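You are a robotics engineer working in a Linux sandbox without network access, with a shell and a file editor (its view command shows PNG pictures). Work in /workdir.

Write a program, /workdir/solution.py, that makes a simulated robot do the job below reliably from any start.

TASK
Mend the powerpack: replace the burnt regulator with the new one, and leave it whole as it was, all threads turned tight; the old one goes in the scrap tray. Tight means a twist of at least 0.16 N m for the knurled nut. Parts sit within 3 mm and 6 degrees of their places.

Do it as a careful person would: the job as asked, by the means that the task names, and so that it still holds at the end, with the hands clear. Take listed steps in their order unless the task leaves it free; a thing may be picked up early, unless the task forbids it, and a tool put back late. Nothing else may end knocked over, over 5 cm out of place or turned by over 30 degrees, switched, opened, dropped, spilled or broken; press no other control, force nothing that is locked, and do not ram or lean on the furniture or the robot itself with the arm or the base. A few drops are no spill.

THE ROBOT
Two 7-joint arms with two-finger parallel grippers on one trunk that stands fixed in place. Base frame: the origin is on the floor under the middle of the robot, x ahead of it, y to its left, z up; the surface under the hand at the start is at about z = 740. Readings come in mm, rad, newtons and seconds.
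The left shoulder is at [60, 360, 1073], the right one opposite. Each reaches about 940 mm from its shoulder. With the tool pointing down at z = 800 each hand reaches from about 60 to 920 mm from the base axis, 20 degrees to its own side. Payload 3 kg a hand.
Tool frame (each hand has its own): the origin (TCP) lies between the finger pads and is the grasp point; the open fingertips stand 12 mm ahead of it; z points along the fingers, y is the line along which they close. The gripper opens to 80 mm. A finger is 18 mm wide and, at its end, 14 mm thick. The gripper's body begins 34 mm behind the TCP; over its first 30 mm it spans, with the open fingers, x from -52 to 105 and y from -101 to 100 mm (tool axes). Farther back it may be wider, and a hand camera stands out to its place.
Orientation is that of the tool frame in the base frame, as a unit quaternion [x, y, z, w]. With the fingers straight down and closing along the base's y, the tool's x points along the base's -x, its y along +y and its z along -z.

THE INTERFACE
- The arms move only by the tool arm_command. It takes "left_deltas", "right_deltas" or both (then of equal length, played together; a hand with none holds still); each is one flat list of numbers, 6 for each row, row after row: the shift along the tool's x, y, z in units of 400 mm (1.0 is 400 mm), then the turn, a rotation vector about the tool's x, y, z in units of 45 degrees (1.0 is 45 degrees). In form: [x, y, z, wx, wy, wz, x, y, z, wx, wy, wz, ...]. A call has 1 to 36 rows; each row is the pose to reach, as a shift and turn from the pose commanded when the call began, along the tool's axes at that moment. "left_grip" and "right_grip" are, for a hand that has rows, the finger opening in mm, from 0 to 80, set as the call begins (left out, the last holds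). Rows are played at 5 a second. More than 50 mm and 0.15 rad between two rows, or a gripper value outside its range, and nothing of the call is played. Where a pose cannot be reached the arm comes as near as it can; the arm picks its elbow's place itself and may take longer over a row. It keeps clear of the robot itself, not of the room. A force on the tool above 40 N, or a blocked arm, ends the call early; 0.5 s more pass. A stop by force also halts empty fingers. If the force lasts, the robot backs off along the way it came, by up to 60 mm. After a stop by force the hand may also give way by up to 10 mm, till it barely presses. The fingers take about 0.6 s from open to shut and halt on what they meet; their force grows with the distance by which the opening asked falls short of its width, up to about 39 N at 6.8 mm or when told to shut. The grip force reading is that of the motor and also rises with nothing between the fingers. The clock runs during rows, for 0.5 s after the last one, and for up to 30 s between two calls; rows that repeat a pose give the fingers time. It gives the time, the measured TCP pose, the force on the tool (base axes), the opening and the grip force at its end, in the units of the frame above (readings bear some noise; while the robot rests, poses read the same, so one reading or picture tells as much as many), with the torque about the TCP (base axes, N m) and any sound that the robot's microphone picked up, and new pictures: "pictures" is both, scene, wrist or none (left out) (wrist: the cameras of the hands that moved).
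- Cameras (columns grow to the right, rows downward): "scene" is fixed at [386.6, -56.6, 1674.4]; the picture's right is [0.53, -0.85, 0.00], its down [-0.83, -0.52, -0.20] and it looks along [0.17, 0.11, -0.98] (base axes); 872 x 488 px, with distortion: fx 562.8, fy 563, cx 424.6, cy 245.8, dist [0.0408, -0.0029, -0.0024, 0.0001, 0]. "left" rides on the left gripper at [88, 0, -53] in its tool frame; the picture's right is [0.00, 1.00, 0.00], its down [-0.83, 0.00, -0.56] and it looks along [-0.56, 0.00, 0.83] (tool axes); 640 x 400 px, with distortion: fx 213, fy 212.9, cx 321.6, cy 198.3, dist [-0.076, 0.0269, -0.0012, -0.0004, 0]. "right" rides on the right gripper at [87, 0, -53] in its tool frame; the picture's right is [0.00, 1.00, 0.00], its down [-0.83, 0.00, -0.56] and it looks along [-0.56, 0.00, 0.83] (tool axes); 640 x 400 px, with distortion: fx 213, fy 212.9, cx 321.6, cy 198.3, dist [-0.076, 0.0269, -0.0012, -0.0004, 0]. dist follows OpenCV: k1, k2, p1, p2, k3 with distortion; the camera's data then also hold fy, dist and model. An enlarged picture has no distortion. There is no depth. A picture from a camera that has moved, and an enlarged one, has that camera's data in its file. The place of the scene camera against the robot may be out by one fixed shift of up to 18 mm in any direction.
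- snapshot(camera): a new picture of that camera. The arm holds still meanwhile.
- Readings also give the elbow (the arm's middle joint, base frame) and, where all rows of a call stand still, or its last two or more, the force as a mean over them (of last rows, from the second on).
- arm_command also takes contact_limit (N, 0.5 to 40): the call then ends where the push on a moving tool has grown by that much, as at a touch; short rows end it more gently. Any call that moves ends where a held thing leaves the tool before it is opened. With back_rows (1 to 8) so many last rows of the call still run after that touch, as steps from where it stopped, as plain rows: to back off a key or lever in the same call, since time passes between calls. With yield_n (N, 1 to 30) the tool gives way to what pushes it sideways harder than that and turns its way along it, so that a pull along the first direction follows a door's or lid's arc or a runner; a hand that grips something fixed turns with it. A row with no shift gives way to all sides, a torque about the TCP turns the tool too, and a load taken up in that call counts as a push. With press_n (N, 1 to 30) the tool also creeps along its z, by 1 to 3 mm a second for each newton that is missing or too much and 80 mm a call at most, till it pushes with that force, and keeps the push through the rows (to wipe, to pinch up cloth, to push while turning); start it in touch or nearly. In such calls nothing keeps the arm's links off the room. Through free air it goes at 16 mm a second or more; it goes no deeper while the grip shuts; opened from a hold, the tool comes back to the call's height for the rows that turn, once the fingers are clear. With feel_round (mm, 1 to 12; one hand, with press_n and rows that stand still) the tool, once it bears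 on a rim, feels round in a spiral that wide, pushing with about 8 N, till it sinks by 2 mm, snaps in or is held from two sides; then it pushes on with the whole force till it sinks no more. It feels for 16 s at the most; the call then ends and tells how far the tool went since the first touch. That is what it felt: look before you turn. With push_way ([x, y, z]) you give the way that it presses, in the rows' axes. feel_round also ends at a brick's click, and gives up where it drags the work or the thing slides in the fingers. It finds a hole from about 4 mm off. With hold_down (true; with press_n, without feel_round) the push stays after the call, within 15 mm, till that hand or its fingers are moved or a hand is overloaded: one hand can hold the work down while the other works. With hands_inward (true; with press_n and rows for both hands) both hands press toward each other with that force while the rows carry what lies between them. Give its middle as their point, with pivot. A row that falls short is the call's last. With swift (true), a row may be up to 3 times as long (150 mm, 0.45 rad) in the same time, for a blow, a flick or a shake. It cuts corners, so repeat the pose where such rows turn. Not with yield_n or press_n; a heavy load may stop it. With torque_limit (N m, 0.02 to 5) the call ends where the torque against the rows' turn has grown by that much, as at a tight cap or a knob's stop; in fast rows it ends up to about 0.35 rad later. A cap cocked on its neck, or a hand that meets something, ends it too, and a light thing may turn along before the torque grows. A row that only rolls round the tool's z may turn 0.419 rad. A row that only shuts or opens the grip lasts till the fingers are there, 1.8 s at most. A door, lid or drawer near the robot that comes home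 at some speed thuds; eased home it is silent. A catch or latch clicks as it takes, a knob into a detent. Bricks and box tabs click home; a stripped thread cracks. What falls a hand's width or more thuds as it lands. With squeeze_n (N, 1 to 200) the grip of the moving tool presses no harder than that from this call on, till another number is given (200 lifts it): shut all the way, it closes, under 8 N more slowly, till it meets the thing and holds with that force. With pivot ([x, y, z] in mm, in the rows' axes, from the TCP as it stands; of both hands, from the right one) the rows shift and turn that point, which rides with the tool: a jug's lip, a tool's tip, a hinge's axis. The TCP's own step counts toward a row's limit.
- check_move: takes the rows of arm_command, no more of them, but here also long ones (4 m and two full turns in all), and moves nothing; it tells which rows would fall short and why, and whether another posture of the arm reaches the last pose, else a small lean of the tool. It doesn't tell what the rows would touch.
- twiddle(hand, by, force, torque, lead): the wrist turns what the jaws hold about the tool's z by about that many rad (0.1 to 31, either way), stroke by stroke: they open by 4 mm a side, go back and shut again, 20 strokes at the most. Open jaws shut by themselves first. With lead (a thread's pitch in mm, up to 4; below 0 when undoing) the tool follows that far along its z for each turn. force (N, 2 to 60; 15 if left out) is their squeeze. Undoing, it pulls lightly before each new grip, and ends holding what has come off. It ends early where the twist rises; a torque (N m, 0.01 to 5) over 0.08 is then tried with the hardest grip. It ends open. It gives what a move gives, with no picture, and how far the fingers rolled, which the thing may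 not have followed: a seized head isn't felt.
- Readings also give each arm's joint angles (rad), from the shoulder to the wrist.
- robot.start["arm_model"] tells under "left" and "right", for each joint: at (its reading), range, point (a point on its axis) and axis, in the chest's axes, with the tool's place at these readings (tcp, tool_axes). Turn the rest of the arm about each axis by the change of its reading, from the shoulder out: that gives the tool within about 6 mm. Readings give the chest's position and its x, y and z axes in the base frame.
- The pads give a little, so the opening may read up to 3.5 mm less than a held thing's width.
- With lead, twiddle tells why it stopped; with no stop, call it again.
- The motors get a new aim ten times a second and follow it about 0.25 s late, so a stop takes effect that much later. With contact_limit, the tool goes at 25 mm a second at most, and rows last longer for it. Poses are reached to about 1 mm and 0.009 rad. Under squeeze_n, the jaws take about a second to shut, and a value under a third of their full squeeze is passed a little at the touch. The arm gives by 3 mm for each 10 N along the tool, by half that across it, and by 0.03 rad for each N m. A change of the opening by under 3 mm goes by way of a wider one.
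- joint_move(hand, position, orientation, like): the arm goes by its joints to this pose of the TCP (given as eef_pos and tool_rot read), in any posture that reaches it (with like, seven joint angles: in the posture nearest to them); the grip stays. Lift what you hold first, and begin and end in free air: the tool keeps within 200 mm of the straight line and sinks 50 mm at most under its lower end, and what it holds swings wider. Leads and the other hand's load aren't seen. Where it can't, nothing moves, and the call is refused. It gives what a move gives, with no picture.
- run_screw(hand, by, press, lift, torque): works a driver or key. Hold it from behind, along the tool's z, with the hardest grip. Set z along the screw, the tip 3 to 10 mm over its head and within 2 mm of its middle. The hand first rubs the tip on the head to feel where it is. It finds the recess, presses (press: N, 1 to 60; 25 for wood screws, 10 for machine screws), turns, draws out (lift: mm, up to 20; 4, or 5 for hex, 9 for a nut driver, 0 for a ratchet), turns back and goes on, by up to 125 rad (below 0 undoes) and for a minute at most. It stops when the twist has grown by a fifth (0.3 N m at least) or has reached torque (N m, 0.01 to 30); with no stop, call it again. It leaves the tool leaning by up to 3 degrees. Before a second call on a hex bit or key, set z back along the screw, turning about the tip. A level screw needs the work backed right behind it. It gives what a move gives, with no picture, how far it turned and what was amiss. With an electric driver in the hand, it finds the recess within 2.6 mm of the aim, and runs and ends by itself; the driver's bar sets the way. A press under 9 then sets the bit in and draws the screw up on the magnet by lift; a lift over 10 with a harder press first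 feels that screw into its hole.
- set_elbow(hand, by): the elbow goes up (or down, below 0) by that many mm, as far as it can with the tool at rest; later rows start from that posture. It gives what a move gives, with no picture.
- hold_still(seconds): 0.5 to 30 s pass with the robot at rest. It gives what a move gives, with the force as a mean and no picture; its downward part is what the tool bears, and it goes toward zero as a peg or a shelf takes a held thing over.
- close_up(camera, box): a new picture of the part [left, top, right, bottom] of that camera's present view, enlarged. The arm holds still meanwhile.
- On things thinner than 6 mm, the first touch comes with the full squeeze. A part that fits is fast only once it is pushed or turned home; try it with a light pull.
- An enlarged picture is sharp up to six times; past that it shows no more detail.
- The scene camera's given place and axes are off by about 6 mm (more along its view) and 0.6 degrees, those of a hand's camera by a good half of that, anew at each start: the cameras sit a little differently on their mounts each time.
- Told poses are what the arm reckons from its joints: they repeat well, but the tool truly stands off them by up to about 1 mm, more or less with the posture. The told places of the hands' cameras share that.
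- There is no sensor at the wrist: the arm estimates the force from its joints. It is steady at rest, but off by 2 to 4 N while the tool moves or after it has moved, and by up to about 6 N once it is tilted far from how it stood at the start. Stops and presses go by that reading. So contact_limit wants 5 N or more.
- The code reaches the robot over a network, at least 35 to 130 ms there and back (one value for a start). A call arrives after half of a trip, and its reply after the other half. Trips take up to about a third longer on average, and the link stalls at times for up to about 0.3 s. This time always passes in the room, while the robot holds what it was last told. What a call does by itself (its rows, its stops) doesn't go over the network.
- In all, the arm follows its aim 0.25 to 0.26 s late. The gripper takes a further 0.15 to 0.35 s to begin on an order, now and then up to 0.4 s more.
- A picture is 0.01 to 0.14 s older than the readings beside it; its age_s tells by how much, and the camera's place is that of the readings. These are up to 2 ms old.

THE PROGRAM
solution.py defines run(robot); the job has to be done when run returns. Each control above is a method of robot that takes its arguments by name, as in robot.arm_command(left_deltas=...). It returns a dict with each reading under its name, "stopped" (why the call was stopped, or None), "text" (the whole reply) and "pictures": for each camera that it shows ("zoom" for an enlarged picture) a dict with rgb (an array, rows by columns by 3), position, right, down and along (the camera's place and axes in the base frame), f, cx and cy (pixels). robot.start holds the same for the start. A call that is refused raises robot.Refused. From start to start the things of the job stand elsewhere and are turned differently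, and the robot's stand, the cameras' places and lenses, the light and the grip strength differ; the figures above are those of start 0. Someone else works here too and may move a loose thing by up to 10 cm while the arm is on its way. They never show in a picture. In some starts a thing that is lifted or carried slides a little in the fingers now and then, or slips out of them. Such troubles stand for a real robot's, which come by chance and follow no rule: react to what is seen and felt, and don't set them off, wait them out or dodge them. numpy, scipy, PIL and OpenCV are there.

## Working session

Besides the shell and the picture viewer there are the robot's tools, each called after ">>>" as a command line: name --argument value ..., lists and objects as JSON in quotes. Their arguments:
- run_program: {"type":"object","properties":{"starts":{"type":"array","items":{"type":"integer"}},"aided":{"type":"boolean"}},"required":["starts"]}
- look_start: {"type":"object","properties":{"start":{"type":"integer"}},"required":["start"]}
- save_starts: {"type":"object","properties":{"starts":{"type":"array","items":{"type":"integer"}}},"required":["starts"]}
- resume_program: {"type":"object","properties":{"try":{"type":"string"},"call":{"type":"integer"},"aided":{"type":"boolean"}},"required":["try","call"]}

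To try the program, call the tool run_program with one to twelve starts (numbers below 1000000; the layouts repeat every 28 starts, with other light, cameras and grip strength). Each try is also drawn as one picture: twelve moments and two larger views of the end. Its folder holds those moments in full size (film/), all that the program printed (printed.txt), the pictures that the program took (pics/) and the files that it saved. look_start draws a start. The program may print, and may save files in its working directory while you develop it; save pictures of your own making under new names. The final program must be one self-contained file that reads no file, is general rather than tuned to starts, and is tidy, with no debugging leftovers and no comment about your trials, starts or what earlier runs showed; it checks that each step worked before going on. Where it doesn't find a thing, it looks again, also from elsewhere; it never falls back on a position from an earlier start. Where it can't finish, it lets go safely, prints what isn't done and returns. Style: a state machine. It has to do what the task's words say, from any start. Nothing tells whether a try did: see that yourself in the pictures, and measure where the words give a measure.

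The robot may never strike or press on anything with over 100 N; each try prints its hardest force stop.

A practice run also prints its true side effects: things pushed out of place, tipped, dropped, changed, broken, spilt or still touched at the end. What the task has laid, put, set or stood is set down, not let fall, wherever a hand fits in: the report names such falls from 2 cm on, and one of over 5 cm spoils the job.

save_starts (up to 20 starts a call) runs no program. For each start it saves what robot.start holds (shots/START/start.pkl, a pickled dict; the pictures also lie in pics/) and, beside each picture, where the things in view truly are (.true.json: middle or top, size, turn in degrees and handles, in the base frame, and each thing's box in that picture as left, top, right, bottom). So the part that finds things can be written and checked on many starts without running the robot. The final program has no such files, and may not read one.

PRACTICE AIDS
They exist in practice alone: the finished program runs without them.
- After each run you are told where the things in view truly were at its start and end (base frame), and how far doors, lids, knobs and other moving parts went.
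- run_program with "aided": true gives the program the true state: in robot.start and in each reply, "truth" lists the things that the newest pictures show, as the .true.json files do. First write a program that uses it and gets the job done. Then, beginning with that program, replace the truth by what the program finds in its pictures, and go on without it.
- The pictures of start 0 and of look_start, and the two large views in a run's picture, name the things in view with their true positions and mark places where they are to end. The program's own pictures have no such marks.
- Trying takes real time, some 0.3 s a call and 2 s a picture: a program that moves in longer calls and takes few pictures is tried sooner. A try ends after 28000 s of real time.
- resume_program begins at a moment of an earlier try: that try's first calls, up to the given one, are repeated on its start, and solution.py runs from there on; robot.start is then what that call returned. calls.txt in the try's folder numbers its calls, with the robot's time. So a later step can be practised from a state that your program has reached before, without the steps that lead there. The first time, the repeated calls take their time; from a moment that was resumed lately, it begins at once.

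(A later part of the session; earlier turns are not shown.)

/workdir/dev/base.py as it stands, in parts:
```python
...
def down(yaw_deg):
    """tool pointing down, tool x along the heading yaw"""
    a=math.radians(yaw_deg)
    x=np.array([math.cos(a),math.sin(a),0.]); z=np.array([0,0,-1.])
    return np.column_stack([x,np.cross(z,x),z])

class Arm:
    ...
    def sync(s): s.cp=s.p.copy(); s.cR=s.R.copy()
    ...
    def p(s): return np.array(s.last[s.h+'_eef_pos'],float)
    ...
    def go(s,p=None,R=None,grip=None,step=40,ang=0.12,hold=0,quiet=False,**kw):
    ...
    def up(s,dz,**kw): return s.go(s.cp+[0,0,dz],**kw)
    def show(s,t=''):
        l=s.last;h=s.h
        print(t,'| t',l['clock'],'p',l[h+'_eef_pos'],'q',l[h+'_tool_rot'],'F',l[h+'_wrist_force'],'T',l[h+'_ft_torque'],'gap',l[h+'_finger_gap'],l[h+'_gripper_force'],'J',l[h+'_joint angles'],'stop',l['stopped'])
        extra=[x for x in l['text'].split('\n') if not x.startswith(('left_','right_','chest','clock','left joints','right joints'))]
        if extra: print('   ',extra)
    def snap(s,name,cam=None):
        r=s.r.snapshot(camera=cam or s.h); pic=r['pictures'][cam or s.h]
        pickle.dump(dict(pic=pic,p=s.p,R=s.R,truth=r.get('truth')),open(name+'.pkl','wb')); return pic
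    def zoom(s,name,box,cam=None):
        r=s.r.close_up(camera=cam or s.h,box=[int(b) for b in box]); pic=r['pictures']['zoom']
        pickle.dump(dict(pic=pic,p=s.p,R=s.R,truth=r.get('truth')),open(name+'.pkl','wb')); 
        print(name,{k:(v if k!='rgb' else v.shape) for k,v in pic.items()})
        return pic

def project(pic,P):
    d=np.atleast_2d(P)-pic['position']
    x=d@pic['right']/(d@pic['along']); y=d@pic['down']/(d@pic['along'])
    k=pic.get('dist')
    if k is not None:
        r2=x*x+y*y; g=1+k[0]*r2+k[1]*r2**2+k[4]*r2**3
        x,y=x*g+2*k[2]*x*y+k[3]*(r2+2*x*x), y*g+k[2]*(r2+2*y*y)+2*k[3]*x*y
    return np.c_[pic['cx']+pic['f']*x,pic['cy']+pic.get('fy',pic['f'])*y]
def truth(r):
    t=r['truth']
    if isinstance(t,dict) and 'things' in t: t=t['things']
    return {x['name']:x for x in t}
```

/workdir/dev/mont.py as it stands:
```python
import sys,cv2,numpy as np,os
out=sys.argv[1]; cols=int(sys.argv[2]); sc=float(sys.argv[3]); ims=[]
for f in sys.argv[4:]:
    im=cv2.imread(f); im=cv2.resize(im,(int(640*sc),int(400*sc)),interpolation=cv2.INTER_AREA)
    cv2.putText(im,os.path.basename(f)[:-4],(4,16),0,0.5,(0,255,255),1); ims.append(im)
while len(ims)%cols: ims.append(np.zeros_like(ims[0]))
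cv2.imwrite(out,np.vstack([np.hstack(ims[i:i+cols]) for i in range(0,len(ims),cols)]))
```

View /workdir/view/m.png

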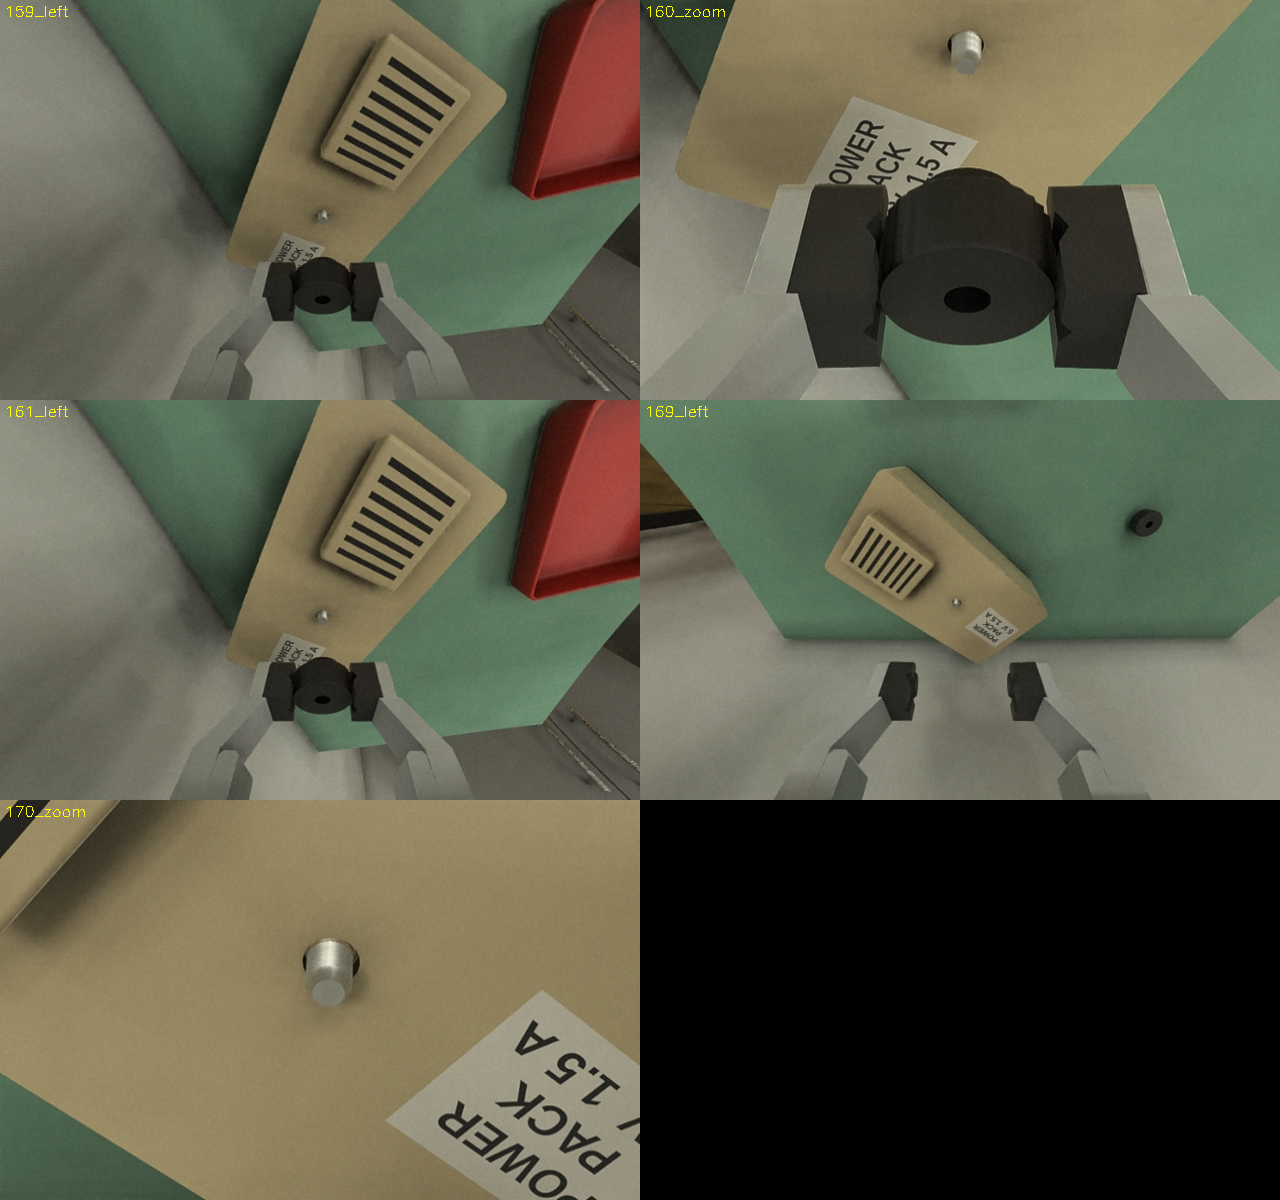

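```bash
cd /workdir; cat dev/base.py > solution.py; cat >> solution.py <<'EOF'

def run(robot):
    a=Arm(robot,'left')
    c=np.array([637.6,-39,0]); ya=183; ex=np.array([math.cos(math.radians(ya)),math.sin(math.radians(ya)),0]); ey=np.cross([0,0,1],ex)
    v=c+46*ex
    a.go(v+[0,0,850],down(ya),grip=56)
    a.go(v+[0,0,818.5],contact_limit=8)
    a.go(grip=0,squeeze_n=200,hold=3)
    a.zoom('az',[120,100,520,350])
    a.up(20,step=5,hold=2)
    print(truth(robot.snapshot(camera='left')))
    a.up(70,step=15,hold=2)
    a.zoom('bz',[120,100,520,350])
    print(truth(robot.snapshot(camera='left')))
    a.go([720,190,910],down(225),step=25)
    print(truth(robot.snapshot(camera='left')))
    a.go([720,190,815],step=25)
    a.go([720,190,795],contact_limit=6)
    a.go(grip=60)
    a.go([720,190,920])
    a.go(c+[0,0,900],down(183),grip=80)
    pic=a.snap('c'); u,v=project(pic,c+[0,0,770])[0]
    a.zoom('cz',[u-130,v-100,u+130,v+100])
    a.go(c+[0,0,880],down(93))
    pic=a.snap('d'); u,v=project(pic,c+[0,0,770])[0]
    a.zoom('dz',[u-130,v-80,u+130,v+80])
    print(truth(robot.snapshot(camera='left')))
    a.go(c+[0,20,880],down(135))
    pic=a.snap('e'); u,v=project(pic,c+[0,0,770])[0]
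    a.zoom('ez',[u-130,v-80,u+130,v+80])
EOF
```

```text
(no output)
```

>>> resume_program --try "runs/006_start1" --call 139 --aided true

```text
start 1: the program ran to its end; ended at 248 s after 25 calls; force stops 0; side effects: none; picture: runs/007_start1/film.png
truly, at the start (base frame, mm): powerpack base middle [638.0, -39.0, 776.0], turned -177.0 degrees; new regulator middle [394.0, 18.0, 748.0], turned -143.0 degrees; powerpack cover middle [638.0, -39.0, 785.0], turned -177.0 degrees; knurled nut middle [652.0, -38.0, 812.0], turned -177.0 degrees; scrap top [503.0, 105.0, 744.0], turned -131.0 degrees; scrap tray middle [503.0, 105.0, 752.0], turned -131.0 degrees
truly, at the end (base frame, mm): powerpack base middle [637.0, -39.0, 776.0], turned -177.0 degrees; new regulator middle [394.0, 18.0, 748.0], turned -143.0 degrees; heat sink middle [592.0, -41.0, 788.0], turned -177.0 degrees; powerpack cover middle [753.0, 223.0, 773.0], turned -135.0 degrees; knurled nut middle [739.0, 121.0, 747.0], turned 120.0 degrees; burnt regulator middle [592.0, -41.0, 769.0], turned -177.0 degrees; scrap top [503.0, 105.0, 744.0], turned -131.0 degrees; scrap tray middle [503.0, 105.0, 752.0], turned -131.0 degrees
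99, 1.663, 0.065, 0.915, 0.998] stop None
go [637.6 -39.  900. ] | t 241.3 p [636.9, -39.0, 899.1] q [-0.023, 1.0, 0.001, 0.001] F [0.3, -0.2, -0.3] T [-0.16, -0.01, -0.04] gap 79.7 0.0 J [0.531, 0.658, 0.091, 1.566, -0.073, 0.922, 0.695] stop None
cz {'position': array([550.3, -43.5, 951.9]), 'right': array([-4.48e-02,  9.99e-01,  4.00e-04]), 'down': array([0.8244, 0.0368, 0.5648]), 'along': array([ 0.5642,  0.0257, -0.8252]), 'f': 405.5, 'cx': 318.8, 'cy': 265.0, 'age_s': 0.024, 'rgb': (397, 640, 3)}
go [637.6 -39.  880. ] | t 245.0 p [637.7, -38.9, 879.5] q [0.689, 0.725, 0.002, -0.001] F [0.0, 0.2, 1.3] T [-0.06, -0.03, 0.06] gap 79.7 0.1 J [0.311, 0.723, 0.361, 1.56, -0.305, 0.915, -0.744] stop None
dz {'position': array([632.9,  47.4, 932.5]), 'right': array([0.9986, 0.0514, 0.002 ]), 'down': array([ 0.0415, -0.8279,  0.5595]), 'along': array([ 0.0304, -0.5586, -0.8288]), 'f': 504.8, 'cx': 321.1, 'cy': 253.3, 'age_s': 0.043, 'rgb': (397, 640, 3)}
{'powerpack base': {'name': 'powerpack base', 'centre': [637.0, -39.0, 776.0], 'size': [164.0, 88.0, 72.0], 'yaw': -177.0, 'tilt': 0, 'foot_top_z': [740.0, 812.0]}, 'new regulator': {'name': 'new regulator', 'centre': [394.0, 18.0, 748.0], 'size': [52.0, 34.0, 16.0], 'yaw': -143.0, 'tilt': 0, 'foot_top_z': [740.0, 756.0]}, 'heat sink': {'name': 'heat sink', 'centre': [592.0, -41.0, 788.0], 'size': [52.0, 38.0, 22.0], 'yaw': -177.0, 'tilt': 0, 'foot_top_z': [777.0, 799.0]}, 'powerpack cover': {'name': 'powerpack cover', 'centre': [753.0, 223.0, 773.0], 'size': [164.0, 88.0, 66.0], 'yaw': -135.0, 'tilt': 0, 'foot_top_z': [740.0, 806.0]}, 'burnt regulator': {'name': 'burnt regulator', 'centre': [592.0, -41.0, 769.0], 'size': [52.0, 34.0, 16.0], 'yaw': -177.0, 'tilt': 0, 'foot_top_z': [761.0, 777.0]}, 'scrap': {'name': 'scrap',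 'top': [503.0, 105.0, 744.0], 'size': [124.0, 94.0], 'yaw': -131.0}, 'scrap tray': {'name': 'scrap tray', 'centre': [503.0, 105.0, 752.0], 'size': [130.0, 100.0, 25.0], 'yaw': -131.0, 'tilt': 0, 'foot_top_z': [740.0, 765.0]}}
go [637.6 -19.  880. ] | t 247.3 p [637.0, -18.8, 879.7] q [0.383, 0.924, 0.0, 0.001] F [-0.6, -1.7, 0.5] T [0.02, -0.17, -0.03] gap 79.7 0.0 J [0.384, 0.665, 0.232, 1.628, -0.187, 0.869, -0.098] stop None
ez {'position': array([576.2,  42.4, 931.9]), 'right': array([ 7.092e-01,  7.050e-01, -4.000e-04]), 'down': array([ 0.5827, -0.5859,  0.5632]), 'along': array([ 0.3968, -0.3997, -0.8263]), 'f': 506.1, 'cx': 359.5, 'cy': 220.9, 'age_s': 0.042, 'rgb': (397, 640, 3)}
```

```bash
cd /workdir; grep -v "joints allow" runs/007_start1/printed.txt | grep "^go" | sed 's/J \[.*\] stop/stop/' | cut -c1-190 | head -12; grep -o "'name': 'powerpack cover[^}]*" runs/007_start1/printed.txt; cd runs/007_start1/pics; python3 /workdir/dev/mont.py /workdir/view/m.png 3 1 $(ls *zoom.png) $(ls *left.png | tail -4| head -1)
```

```text
go [591.7 -41.4 850. ] | t 223.4 p [591.2, -40.7, 849.1] q [-0.025, 1.0, 0.001, 0.0] F [1.5, 0.8, 0.8] T [-0.11, 0.15, -0.02] gap 55.9 0.1 stop None
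go [591.7 -41.4 818.5] | t 225.3 p [591.5, -41.3, 818.5] q [-0.023, 1.0, 0.001, 0.0] F [0.3, -0.2, 0.3] T [-0.15, 0.07, 0.09] gap 55.9 0.2 stop None
go [591.7 -41.4 818.5] | t 227.1 p [591.5, -41.3, 818.4] q [-0.023, 1.0, 0.001, 0.0] F [0.5, -0.5, 0.3] T [-0.19, 0.16, 0.03] gap 39.6 37.2 stop None
go [591.7 -41.4 838.5] | t 229.0 p [591.3, -41.2, 838.2] q [-0.023, 1.0, 0.001, -0.001] F [0.7, 0.1, -0.9] T [-0.11, 0.04, -0.09] gap 39.6 37.2 stop None
go [591.7 -41.4 908.5] | t 231.1 p [591.1, -41.0, 907.7] q [-0.023, 1.0, 0.001, -0.001] F [0.5, -0.8, -1.8] T [-0.02, -0.01, -0.09] gap 39.6 37.6 stop None
go [720. 190. 910.] | t 234.2 p [720.9, 190.2, 910.6] q [-0.383, 0.924, 0.0, 0.001] F [-1.1, -1.3, -0.5] T [-0.13, -0.16, -0.06] gap 39.6 37.4 stop None
go [720. 190. 815.] | t 235.7 p [720.6, 190.7, 815.8] q [-0.383, 0.924, 0.001, 0.002] F [0.0, -0.6, 0.4] T [-0.13, -0.07, -0.01] gap 39.6 36.9 stop None
go [720. 190. 795.] | t 237.1 p [720.5, 190.5, 806.3] q [-0.383, 0.924, 0.0, 0.001] F [0.6, -1.2, 1.5] T [-0.12, 0.07, 0.08] gap 39.6 36.9 stop stopped in row 1 (left hand): the force on the
go [720.5 190.5 806.3] | t 238.1 p [720.5, 190.5, 806.3] q [-0.382, 0.924, 0.0, 0.001] F [0.1, -1.3, 0.9] T [-0.07, -0.06, 0.05] gap 59.5 0.2 stop None
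go [720. 190. 920.] | t 239.3 p [720.1, 189.8, 919.2] q [-0.382, 0.924, 0.001, 0.0] F [-0.3, -0.3, -0.2] T [-0.16, -0.12, -0.06] gap 59.5 0.0 stop None
go [637.6 -39.  900. ] | t 241.3 p [636.9, -39.0, 899.1] q [-0.023, 1.0, 0.001, 0.001] F [0.3, -0.2, -0.3] T [-0.16, -0.01, -0.04] gap 79.7 0.0 stop None
go [637.6 -39.  880. ] | t 245.0 p [637.7, -38.9, 879.5] q [0.689, 0.725, 0.002, -0.001] F [0.0, 0.2, 1.3] T [-0.06, -0.03, 0.06] gap 79.7 0.1 stop None
'name': 'powerpack cover', 'centre': [637.0, -39.0, 805.0], 'size': [164.0, 88.0, 66.0], 'yaw': -177.0, 'tilt': 0, 'foot_top_z': [772.0, 838.0]
'name': 'powerpack cover', 'centre': [637.0, -38.0, 875.0], 'size': [164.0, 88.0, 66.0], 'yaw': -177.0, 'tilt': 0, 'foot_top_z': [842.0, 908.0]
'name': 'powerpack cover', 'centre': [753.0, 223.0, 877.0], 'size': [164.0, 88.0, 66.0], 'yaw': -135.0, 'tilt': 0, 'foot_top_z': [844.0, 910.0]
'name': 'powerpack cover', 'centre': [753.0, 223.0, 773.0], 'size': [164.0, 88.0, 66.0], 'yaw': -135.0, 'tilt': 0, 'foot_top_z': [740.0, 806.0]
```

View /workdir/view/m.png

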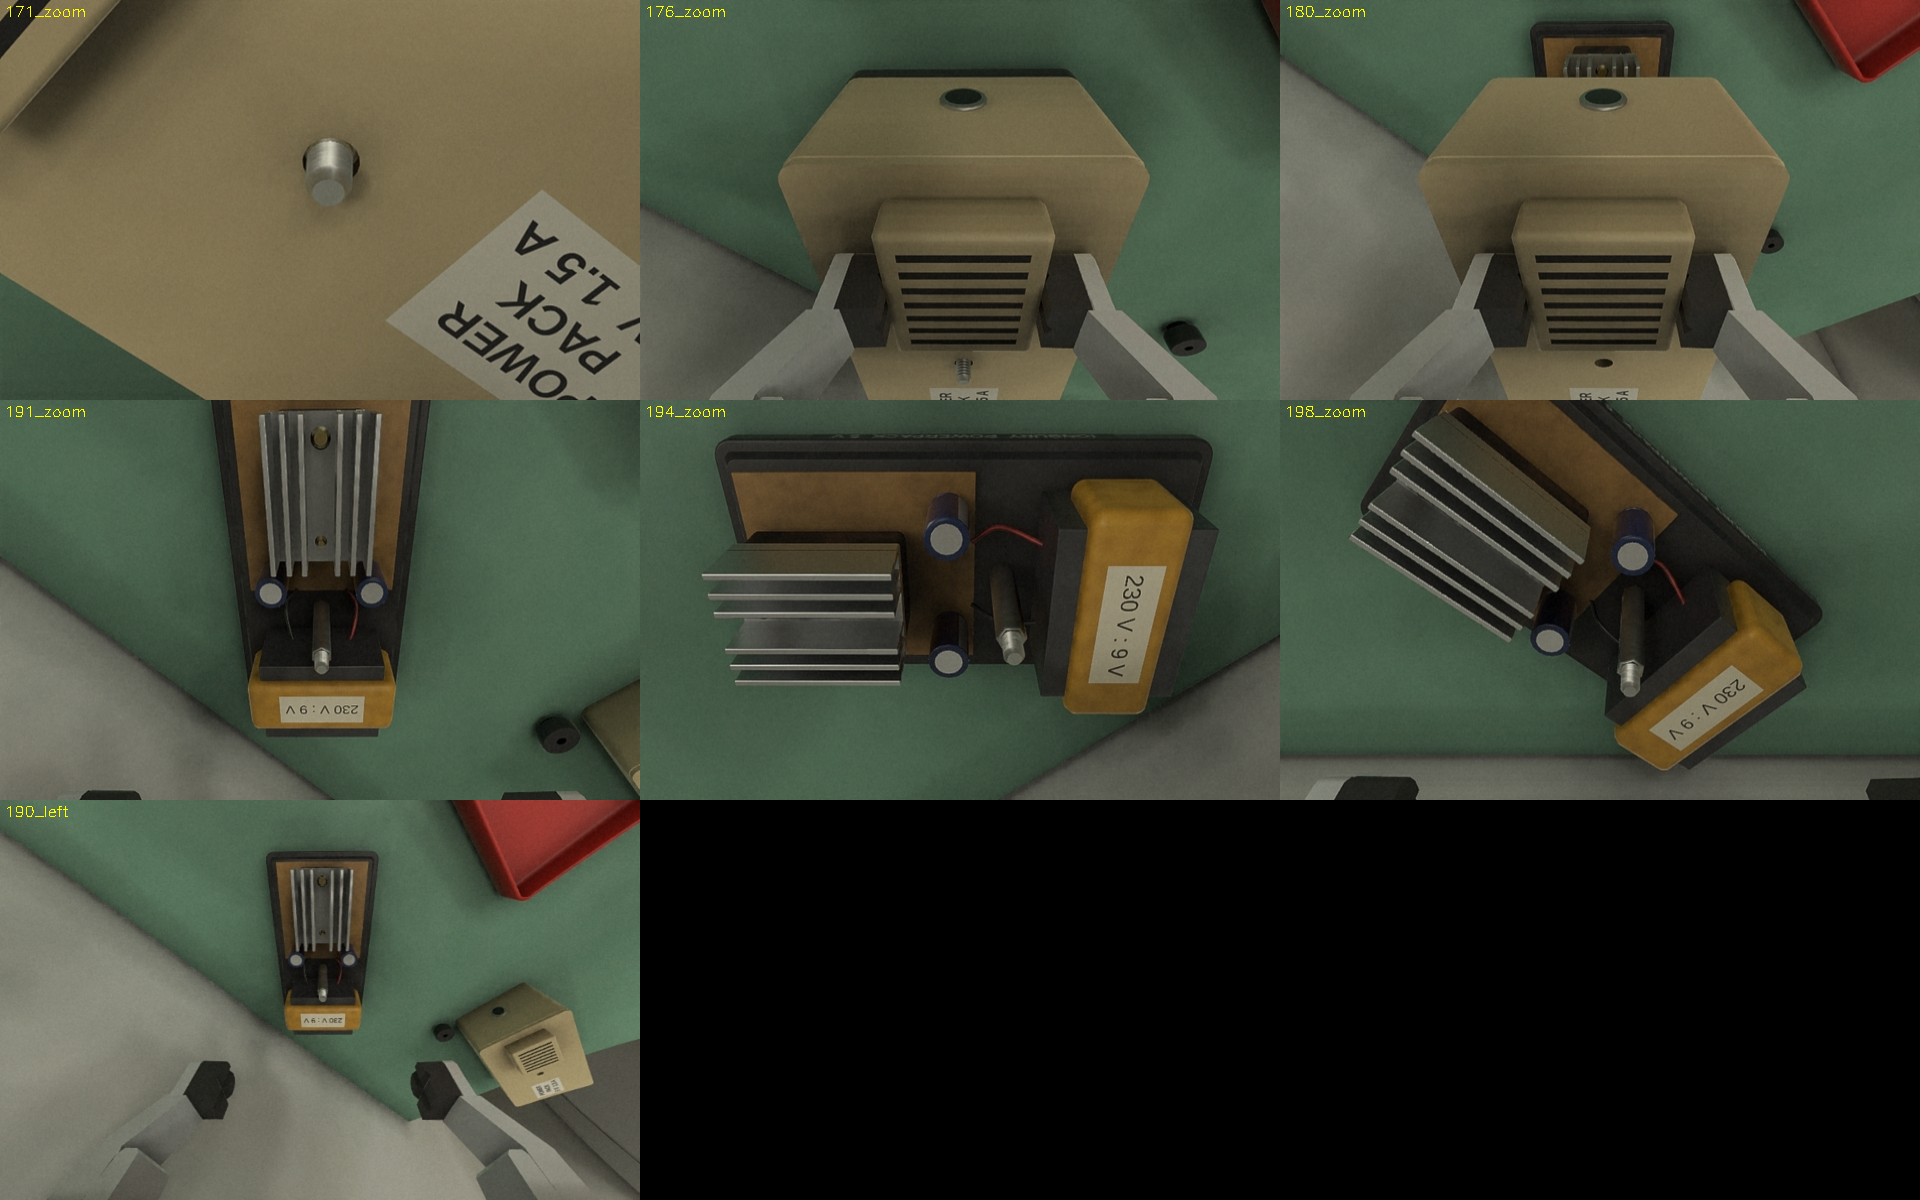

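```bash
cd /workdir; cat dev/base.py > solution.py; cat >> solution.py <<'EOF'

def run(robot):
    a=Arm(robot,'left')
    c=np.array([637.4,-39,0]); ya=183; ex=np.array([math.cos(math.radians(ya)),math.sin(math.radians(ya)),0]); ey=np.cross([0,0,1],ex)
    v=c+45.5*ex
    def T(n): print(truth(robot.snapshot(camera='left')).get(n))
    def look(name,P,w=80):
        pic=a.snap(name); u,vv=project(pic,P)[0]
        a.zoom(name+'z',[u-w,max(0,vv-w*.6),u+w,vv+w*.6])
    a.go(v+[0,0,840],down(ya),grip=56)
    look('a',v+[0,0,790])
    a.go(v+[0,0,797],contact_limit=8)
    a.go(grip=0,squeeze_n=25,hold=3)
    a.up(20,step=5,hold=2)
    a.up(30,step=15,hold=2)
    a.zoom('bz',[200,170,440,340])
    T('heat sink')
    a.go([620,140,850],down(225),step=25)
    a.go([620,140,770],step=25)
    a.go([620,140,750],contact_limit=6)
    a.go(grip=60)
    a.up(50)
    look('c',np.array([620,140,750.]))
    a.up(60)
    a.go(v+[0,0,860],down(ya),grip=52)
    a.go(v+[0,0,820],down(ya))
    look('d',v+[0,0,775])
    a.go(v+[0,0,779],contact_limit=8)
    a.go(grip=0,squeeze_n=25,hold=3)
    a.up(10,step=2.5,hold=2)
    a.up(20,step=5,hold=2)
    a.up(30,step=15,hold=2)
    a.zoom('ez',[200,170,440,340])
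    T('burnt regulator')
    a.go([503,105,840],down(229),step=25)
    a.go([503,105,772],step=25)
    a.go([503,105,750],contact_limit=6)
    a.go(grip=50)
    a.up(50)
    look('f',np.array([503,105,750.]))
    a.up(60)
    a.go(v+[0,0,860],down(ya),grip=80)
    a.go(v+[0,0,825],down(ya))
    look('g',v+[0,0,770],60)
    a.go(v+[0,0,825],down(ya-90))
    look('h',v+[0,0,770],70)
    a.go(v+[0,-60,825],down(ya-90))
    look('i',v+[0,0,770],70)
    a.go(v+[0,0,860])
EOF
```

```text
(no output)
```

>>> resume_program --try "runs/007_start1" --call 164 --aided true

```text
start 1: the program ran to its end; ended at 297 s after 47 calls; force stops 0; side effects: none; picture: runs/008_start1/film.png
truly, at the start (base frame, mm): powerpack base middle [638.0, -39.0, 776.0], turned -177.0 degrees; new regulator middle [394.0, 18.0, 748.0], turned -143.0 degrees; powerpack cover middle [638.0, -39.0, 785.0], turned -177.0 degrees; knurled nut middle [652.0, -38.0, 812.0], turned -177.0 degrees; scrap top [503.0, 105.0, 744.0], turned -131.0 degrees; scrap tray middle [503.0, 105.0, 752.0], turned -131.0 degrees
truly, at the end (base frame, mm): powerpack base middle [637.0, -39.0, 776.0], turned -177.0 degrees; new regulator middle [394.0, 18.0, 748.0], turned -143.0 degrees; heat sink middle [620.0, 140.0, 751.0], turned -135.0 degrees; powerpack cover middle [753.0, 223.0, 773.0], turned -135.0 degrees; knurled nut middle [739.0, 121.0, 747.0], turned 120.0 degrees; burnt regulator middle [503.0, 107.0, 752.0], turned -131.0 degrees; scrap top [503.0, 105.0, 744.0], turned -131.0 degrees; scrap tray middle [503.0, 105.0, 752.0], turned -131.0 degrees
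101, 0.309, 1.293] stop None
go [502.1 105.9 812. ] | t 286.3 p [502.1, 105.7, 811.8] q [-0.411, 0.912, -0.002, 0.0] F [0.8, 0.3, -0.6] T [-0.17, 0.05, 0.01] gap 50.4 0.1 J [0.613, 0.374, -0.082, 2.356, 0.082, 0.41, 1.309] stop None
fz {'position': array([444.7,  40.8, 864.4]), 'right': array([-0.7489,  0.6626, -0.0032]), 'down': array([0.5475, 0.6215, 0.5604]), 'along': array([ 0.3734,  0.4179, -0.8282]), 'f': 837.8, 'cx': 326.2, 'cy': 154.9, 'age_s': 0.043, 'rgb': (397, 640, 3)}
go [502.1 105.9 872. ] | t 287.5 p [501.9, 105.0, 872.0] q [-0.411, 0.912, -0.002, 0.0] F [0.4, -0.8, 0.2] T [0.05, -0.04, -0.05] gap 50.4 0.1 J [0.627, 0.223, -0.101, 2.368, 0.047, 0.548, 1.335] stop None
go [592.  -41.4 860. ] | t 289.5 p [592.9, -42.2, 859.8] q [-0.029, 1.0, 0.002, 0.002] F [0.1, 0.8, 0.3] T [-0.26, 0.08, -0.02] gap 79.9 0.0 J [0.593, 0.623, 0.061, 1.74, -0.056, 0.78, 0.738] stop None
go [592.  -41.4 825. ] | t 290.4 p [592.7, -42.4, 825.2] q [-0.029, 1.0, 0.001, 0.002] F [-1.0, -1.1, 0.7] T [-0.01, -0.16, 0.0] gap 79.9 0.1 J [0.595, 0.686, 0.058, 1.735, -0.059, 0.723, 0.742] stop None
gz {'position': array([506.3, -46.7, 877.3]), 'right': array([-0.057 ,  0.9983,  0.0025]), 'down': array([0.824 , 0.0457, 0.5647]), 'along': array([ 0.5637,  0.0342, -0.8253]), 'f': 1123.8, 'cx': 317.6, 'cy': 114.1, 'age_s': 0.034, 'rgb': (397, 640, 3)}
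go [592.  -41.4 825. ] | t 294.0 p [592.8, -41.6, 824.2] q [0.687, 0.726, 0.002, -0.002] F [1.1, -0.3, -0.7] T [-0.03, 0.09, -0.06] gap 79.9 0.1 J [0.332, 0.724, 0.351, 1.723, -0.342, 0.759, -0.661] stop None
hz {'position': array([587.8,  44.5, 877.2]), 'right': array([ 9.983e-01,  5.810e-02, -8.000e-04]), 'down': array([ 0.0487, -0.828 ,  0.5586]), 'along': array([ 0.0318, -0.5577, -0.8295]), 'f': 959.7, 'cx': 327.1, 'cy': 116.8, 'age_s': 0.045, 'rgb': (397, 640, 3)}
go [ 592.  -101.4  825. ] | t 295.3 p [593.3, -101.0, 824.9] q [0.685, 0.728, 0.001, -0.002] F [0.8, 0.5, -0.1] T [-0.19, 0.05, -0.05] gap 79.9 0.1 J [0.431, 0.829, 0.346, 1.529, -0.344, 0.85, -0.606] stop None
iz {'position': array([587.6, -15.4, 877.8]), 'right': array([ 0.9982,  0.0589, -0.0011]), 'down': array([ 0.0495, -0.8282,  0.5583]), 'along': array([ 0.0319, -0.5574, -0.8296]), 'f': 947.0, 'cx': 294.6, 'cy': 554.4, 'age_s': 0.038, 'rgb': (397, 640, 3)}
go [592.  -41.4 860. ] | t 296.7 p [592.8, -41.3, 859.6] q [0.685, 0.728, 0.001, -0.001] F [-0.2, -0.7, 0.2] T [-0.1, -0.01, -0.04] gap 79.9 0.1 J [0.318, 0.66, 0.37, 1.733, -0.314, 0.81, -0.674] stop None
```

```bash
cd /workdir; grep -v "joints allow" runs/008_start1/printed.txt | grep -E "^(go|\{)" | sed 's/J \[.*\] stop/stop/' | cut -c1-170 | head -24;  cd runs/008_start1/pics; python3 /workdir/dev/mont.py /workdir/view/m.png 3 1 $(ls *zoom.png | tail -9)
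```

```text
go [592.  -41.4 840. ] | t 249.6 p [592.0, -40.8, 839.9] q [-0.026, 1.0, 0.001, 0.001] F [1.8, -0.4, 1.2] T [-0.07, 0.13, 0.0] gap 55.7 0.1 stop None
go [592.  -41.4 797. ] | t 252.1 p [592.0, -41.2, 797.5] q [-0.024, 1.0, 0.001, 0.001] F [-0.2, -0.7, 1.4] T [-0.12, -0.06, 0.09] gap 55.7 0.1 stop None
go [592.  -41.4 797. ] | t 254.5 p [592.0, -41.1, 797.6] q [-0.024, 1.0, 0.001, 0.002] F [-0.5, -0.7, 1.0] T [-0.05, -0.06, 0.07] gap 37.7 21.6 stop None
go [592.  -41.4 817. ] | t 256.3 p [591.9, -41.4, 817.3] q [-0.024, 1.0, 0.001, 0.001] F [0.5, -0.7, -1.6] T [-0.07, 0.06, -0.08] gap 37.7 21.8 stop None
go [592.  -41.4 847. ] | t 257.7 p [591.8, -40.9, 847.6] q [-0.024, 1.0, 0.001, 0.002] F [0.4, -0.4, -0.5] T [-0.09, 0.06, -0.09] gap 37.7 21.3 stop None
{'name': 'heat sink', 'centre': [592.0, -41.0, 838.0], 'size': [52.0, 38.0, 22.0], 'yaw': -177.0, 'tilt': 0, 'foot_top_z': [827.0, 849.0]}
go [620. 140. 850.] | t 260.1 p [620.3, 140.0, 850.9] q [-0.38, 0.925, 0.001, -0.002] F [-0.1, -0.1, -0.5] T [-0.15, -0.15, -0.03] gap 37.4 21.0 stop None
go [620. 140. 770.] | t 261.5 p [620.4, 140.5, 770.8] q [-0.383, 0.924, 0.002, -0.001] F [0.5, 0.0, 0.7] T [-0.05, 0.02, 0.06] gap 37.4 20.7 stop None
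go [620. 140. 750.] | t 262.9 p [620.8, 140.2, 762.5] q [-0.383, 0.924, 0.002, -0.001] F [1.2, 0.6, -0.3] T [-0.2, 0.06, -0.02] gap 37.4 21.1 stop stopped in row 1 (left 
go [620.8 140.2 762.5] | t 264.1 p [620.8, 140.2, 762.4] q [-0.383, 0.924, 0.002, -0.001] F [1.4, 0.7, -0.2] T [-0.21, 0.08, -0.02] gap 60.5 0.2 stop None
go [620.8 140.2 812.5] | t 265.1 p [620.3, 140.4, 813.0] q [-0.383, 0.924, 0.002, -0.001] F [0.5, 0.2, -1.0] T [-0.09, -0.04, -0.04] gap 60.5 0.1 stop None
go [620.8 140.2 872.5] | t 266.4 p [619.7, 140.3, 872.9] q [-0.383, 0.924, 0.002, -0.001] F [-0.4, 0.0, -0.7] T [-0.18, -0.06, -0.09] gap 60.5 0.0 stop None
go [592.  -41.4 860. ] | t 268.4 p [590.7, -41.1, 859.4] q [-0.023, 1.0, 0.0, 0.002] F [0.3, -0.1, 0.0] T [-0.09, -0.04, 0.07] gap 51.8 0.1 stop None
go [592.  -41.4 820. ] | t 269.4 p [591.1, -40.9, 820.3] q [-0.024, 1.0, 0.0, 0.0] F [-0.7, -0.1, 0.6] T [-0.25, -0.14, -0.02] gap 51.8 0.1 stop None
go [592.  -41.4 779. ] | t 271.8 p [590.9, -41.3, 779.6] q [-0.024, 1.0, 0.0, 0.001] F [-0.1, -0.8, 1.8] T [-0.07, -0.12, 0.09] gap 51.8 0.0 stop None
go [592.  -41.4 779. ] | t 274.4 p [590.8, -41.2, 779.3] q [-0.024, 1.0, 0.0, 0.001] F [0.1, -0.7, 1.8] T [-0.05, -0.13, 0.03] gap 33.4 21.4 stop None
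go [592.  -41.4 789. ] | t 276.3 p [590.9, -41.1, 789.5] q [-0.024, 1.0, 0.0, 0.001] F [-0.1, -0.6, -1.1] T [-0.05, -0.08, -0.17] gap 33.4 20.9 stop None
go [592.  -41.4 809. ] | t 278.1 p [590.8, -41.3, 809.3] q [-0.024, 1.0, 0.0, 0.001] F [-0.1, -1.0, -0.7] T [-0.04, -0.01, -0.12] gap 33.4 21.2 stop None
go [592.  -41.4 839. ] | t 279.5 p [590.6, -41.1, 838.7] q [-0.024, 1.0, 0.0, 0.001] F [0.0, -0.1, -0.6] T [-0.13, -0.06, -0.18] gap 33.4 21.5 stop None
{'name': 'burnt regulator', 'centre': [592.0, -41.0, 829.0], 'size': [52.0, 34.0, 16.0], 'yaw': -177.0, 'tilt': 0, 'foot_top_z': [821.0, 837.0]}
go [503. 105. 840.] | t 281.7 p [502.8, 105.6, 840.9] q [-0.412, 0.911, -0.003, 0.0] F [-0.2, -0.7, -0.3] T [-0.01, -0.1, -0.08] gap 33.4 21.8 stop None
go [503. 105. 772.] | t 282.9 p [502.0, 105.7, 771.9] q [-0.411, 0.912, -0.003, 0.0] F [0.1, 0.9, 0.8] T [-0.26, -0.08, 0.09] gap 33.4 21.7 stop None
go [503. 105. 750.] | t 284.3 p [502.1, 105.9, 762.0] q [-0.411, 0.912, -0.002, 0.0] F [0.3, 1.0, 1.2] T [-0.16, -0.05, -0.03] gap 33.4 20.9 stop stopped in row 1 (left h
go [502.1 105.9 762. ] | t 285.3 p [502.1, 105.9, 761.9] q [-0.411, 0.912, -0.002, 0.0] F [0.2, 0.6, 0.9] T [-0.17, -0.06, -0.02] gap 50.4 0.0 stop None
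```

View /workdir/view/m.png

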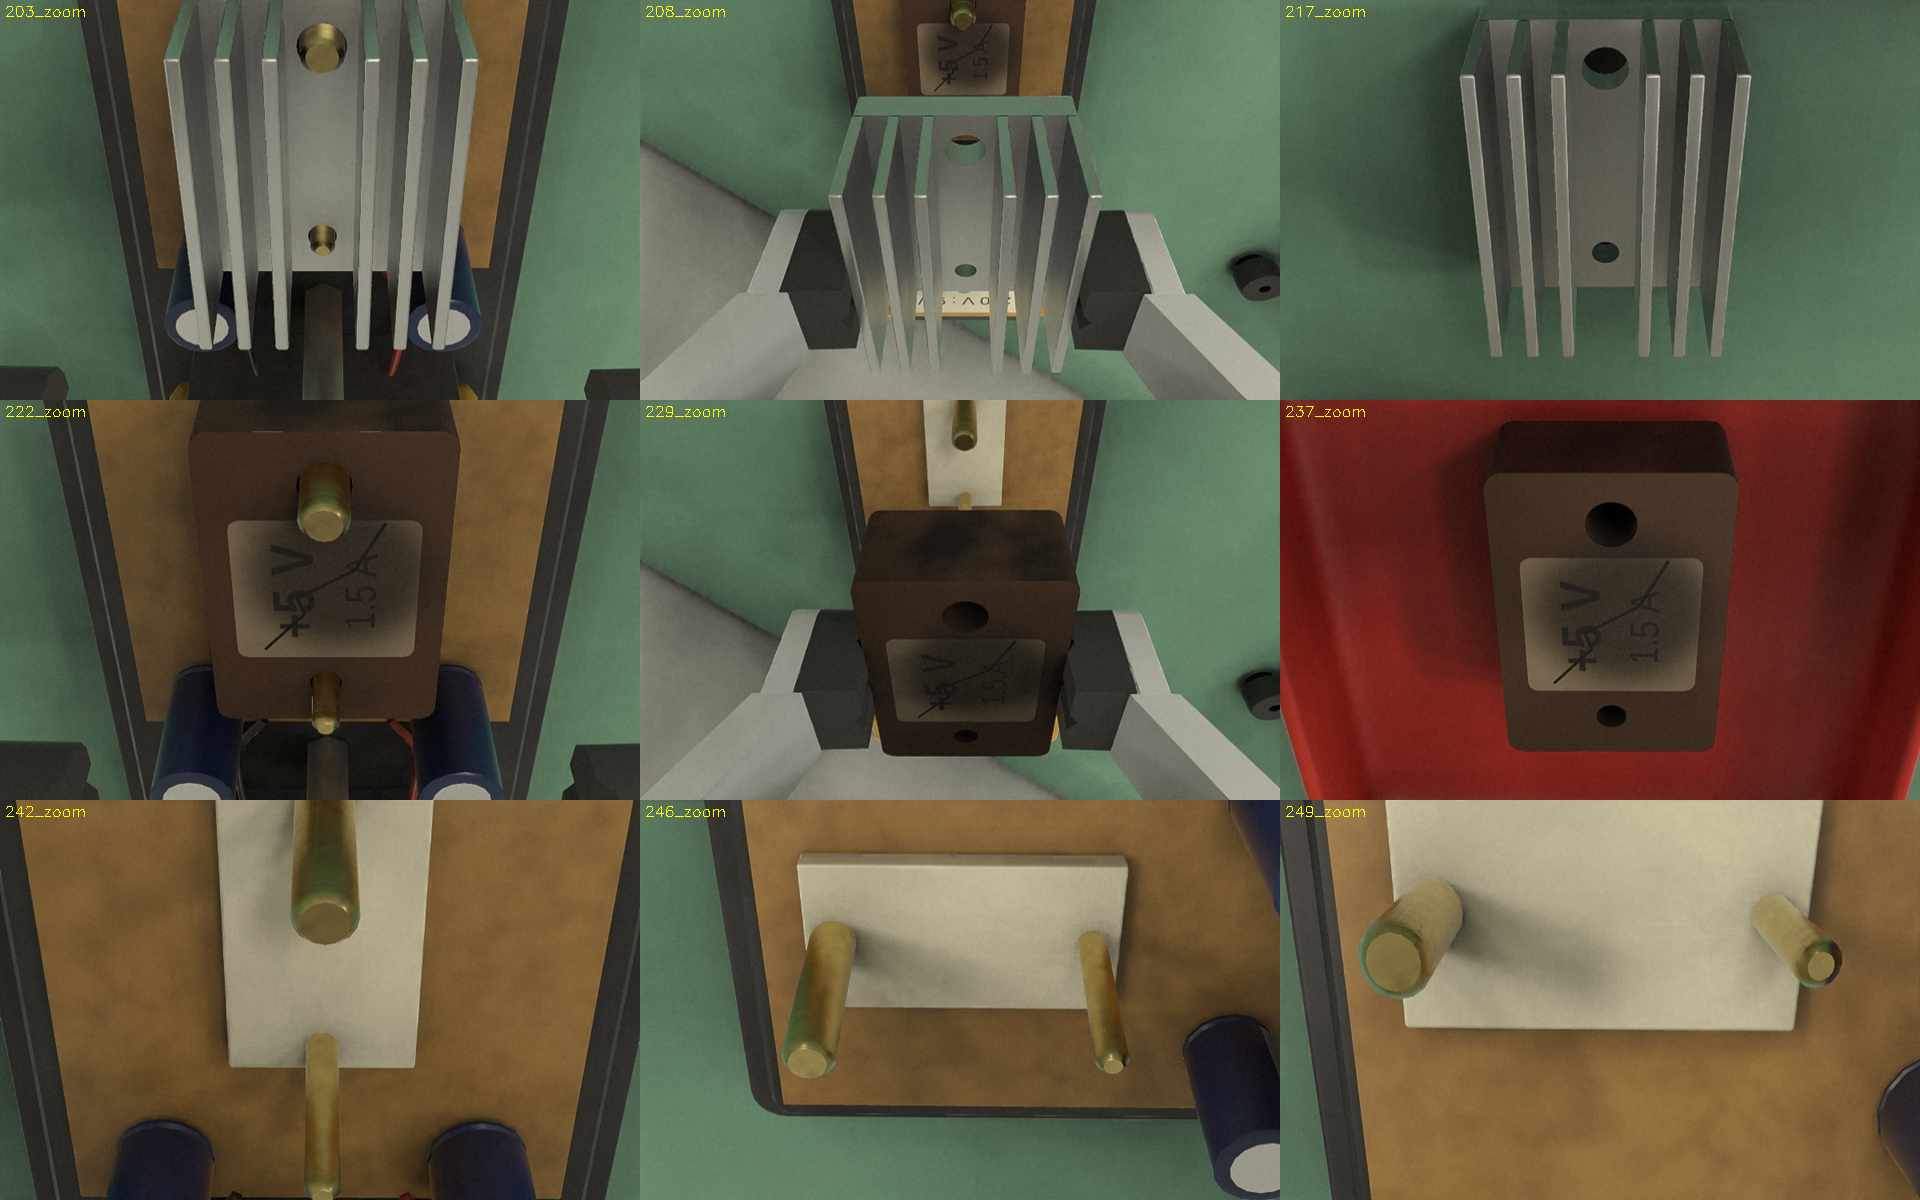

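```bash
cd /workdir; cat dev/base.py > solution.py; cat >> solution.py <<'EOF'

def run(robot):
    a=Arm(robot,'left')
    n=np.array([1,-1,0])/2**.5; u=np.array([1,1,0])/2**.5
    a.go(n*440+u*600+[0,0,900],down(135),grip=40)
    a.snap('a')
    for dy in [0,15,30,45,60,90,120,150,180,150,90,0,-15,-30,-45,-60,-90,-120]:
        a.go(n*470+u*600+[0,0,800],down(135+dy),quiet=True)
        if dy in (150,90,0) and 0: continue
        r=a.go(n*600+u*600+[0,0,800],contact_limit=5,quiet=True)
        print(dy,'d',round(a.p@n,1),a.F,r['left_ft_torque'],r['stopped'] and r['stopped'][:80], [x for x in r['text'].split('\n') if 'leant' in x])
        a.go(n*470+u*600+[0,0,800],quiet=True)
EOF
```

```text
(no output)
```

>>> run_program --starts '[1]' --aided true

```text
start 1: the program ran to its end; ended at 139 s after 56 calls; force stops 1, the hardest at 40 N; side effects: none; picture: runs/009_start1/film.png
truly, at the start (base frame, mm): powerpack base middle [638.0, -39.0, 776.0], turned -177.0 degrees; new regulator middle [394.0, 18.0, 748.0], turned -143.0 degrees; powerpack cover middle [638.0, -39.0, 785.0], turned -177.0 degrees; knurled nut middle [652.0, -38.0, 812.0], turned -177.0 degrees; scrap top [503.0, 105.0, 744.0], turned -131.0 degrees; scrap tray middle [503.0, 105.0, 752.0], turned -131.0 degrees
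truly, at the end (base frame, mm): powerpack base middle [638.0, -39.0, 776.0], turned -177.0 degrees; new regulator middle [394.0, 18.0, 748.0], turned -143.0 degrees; powerpack cover middle [638.0, -39.0, 785.0], turned -177.0 degrees; knurled nut middle [652.0, -38.0, 812.0], turned -177.0 degrees; scrap top [503.0, 105.0, 744.0], turned -131.0 degrees; scrap tray middle [503.0, 105.0, 752.0], turned -131.0 degrees
go [735.4 113.1 900. ] | t 2.4 p [734.9, 113.1, 900.5] q [0.384, 0.923, 0.0, -0.004] F [-0.2, -0.7, 0.8] T [0.04, 0.0, -0.1] gap 40.1 0.0 J [0.197, 0.724, 0.197, 1.459, -0.157, 0.981, -0.354] stop None
0 d 533.2 [0.2 0.1 0.9] [-0.03, 0.02, -0.03] None []
15 d 533.8 [ 0.  -0.6  0.7] [0.0, 0.04, -0.02] None []
30 d 533.3 [ 0.  -0.4  0.9] [-0.06, 0.02, -0.07] None []
45 d 518.9 [ 0.5  0.  -0.8] [-0.11, 0.13, -0.05] stopped in row 4 (left hand): the force on the tool changed by as much as was as []
60 d 506.3 [ 0.8 -0.8 -0.4] [-0.05, 0.04, -0.19] stopped in row 2 (left hand): the force on the tool passed its limit at 40 N (th []
90 d 496.0 [ 0.5 -1.2  0.5] [0.04, 0.04, -0.03] stopped in row 2 (left hand): the force on the tool changed by as much as was as []
120 d 506.1 [-4.7  1.6  3.3] [-0.15, -0.58, -0.12] stopped in row 2 (left hand): the force on the tool changed by as much as was as []
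150 d 499.4 [-0.4 -0.5  0.6] [0.02, -0.13, -0.01] stopped in row 2 (left hand): the force on the tool changed by as much as was as []
180 d 471.1 [ 0.  -1.9  0.3] [0.04, 0.0, -0.06] None []
150 d 470.2 [0.  1.2 0.7] [-0.21, 0.03, -0.13] None []
90 d 471.4 [ 0.2 -0.6  0.3] [-0.04, 0.01, -0.17] None []
0 d 471.2 [0.3 1.1 0.6] [-0.27, 0.04, -0.15] None []
-15 d 471.2 [-0.1  0.8  0.5] [-0.27, 0.1, -0.04] None []
-30 d 470.7 [0.  0.3 1.4] [-0.15, -0.09, -0.11] None []
-45 d 470.5 [-0.8  0.2  0. ] [-0.22, -0.03, 0.04] None []
-60 d 470.9 [-0.8  0.3 -0.7] [-0.08, -0.14, -0.02] None []
-90 d 471.1 [-0.4  1.   0.8] [-0.26, -0.06, -0.03] None []
-120 d 470.8 [-0.5  0.1 -0.4] [-0.12, -0.14, 0.02] None []
```

```bash
cd /workdir; cat dev/base.py > solution.py; cat >> solution.py <<'EOF'

def run(robot):
    a=Arm(robot,'left')
    n=np.array([1,-1,0])/2**.5; u=np.array([1,1,0])/2**.5
    U=300
    a.go(n*440+u*U+[0,0,900],down(135),grip=40)
    a.snap('a')
    for dy,d0 in [(0,520),(15,515),(30,505),(45,500),(60,490),(75,485),(90,485),(120,485),(150,480),(180,475),(90,0),(0,0),(-15,515),(-30,505),(-45,495),(-60,485),(-75,485),(-90,485),(-120,480)]:
        a.go(n*450+u*U+[0,0,900],down(135+dy),quiet=True)
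        if not d0: continue
        a.go(n*d0+u*U+[0,0,900],quiet=True)
        r=a.go(n*(d0+50)+u*U+[0,0,900],contact_limit=5,quiet=True,step=1.5)
        print(dy,'d',round(a.p@n,1),a.F,r['left_ft_torque'],r['left_joint angles'],r['stopped'] and r['stopped'][:80], [x for x in r['text'].split('\n') if not x.startswith(('left','right','ch','cl','stopped'))])
        a.sync()
        a.go(n*450+u*U+[0,0,900],quiet=True)
    a.go(n*400+u*U+[0,0,900],down(135))
    print(robot.check_move(left_deltas=[-1.,0,0,0,0,0])['text'])
    q=a.last['left_joint angles']
    for d in [0.3,-0.3,0]:
        like=list(q); like[0]-=d; like[2]+=d; like[4]-=d
        a.last=robot.joint_move(hand='left',position=list(a.cp),orientation=list(Rot.from_matrix(a.cR).as_quat()),like=like); print(like); a.show('jm')
    a.last=robot.set_elbow(hand='left',by=100); a.show('elb')
    a.go([900,-200,900]); a.go(hold=1); a.sync(); a.up(10)
EOF
```

```text
(no output)
```

```bash
cd /workdir; sed -i 's/a.go(\[900,-200,900\])/a.go([900,250,950])/' solution.py
```

```text
(no output)
```

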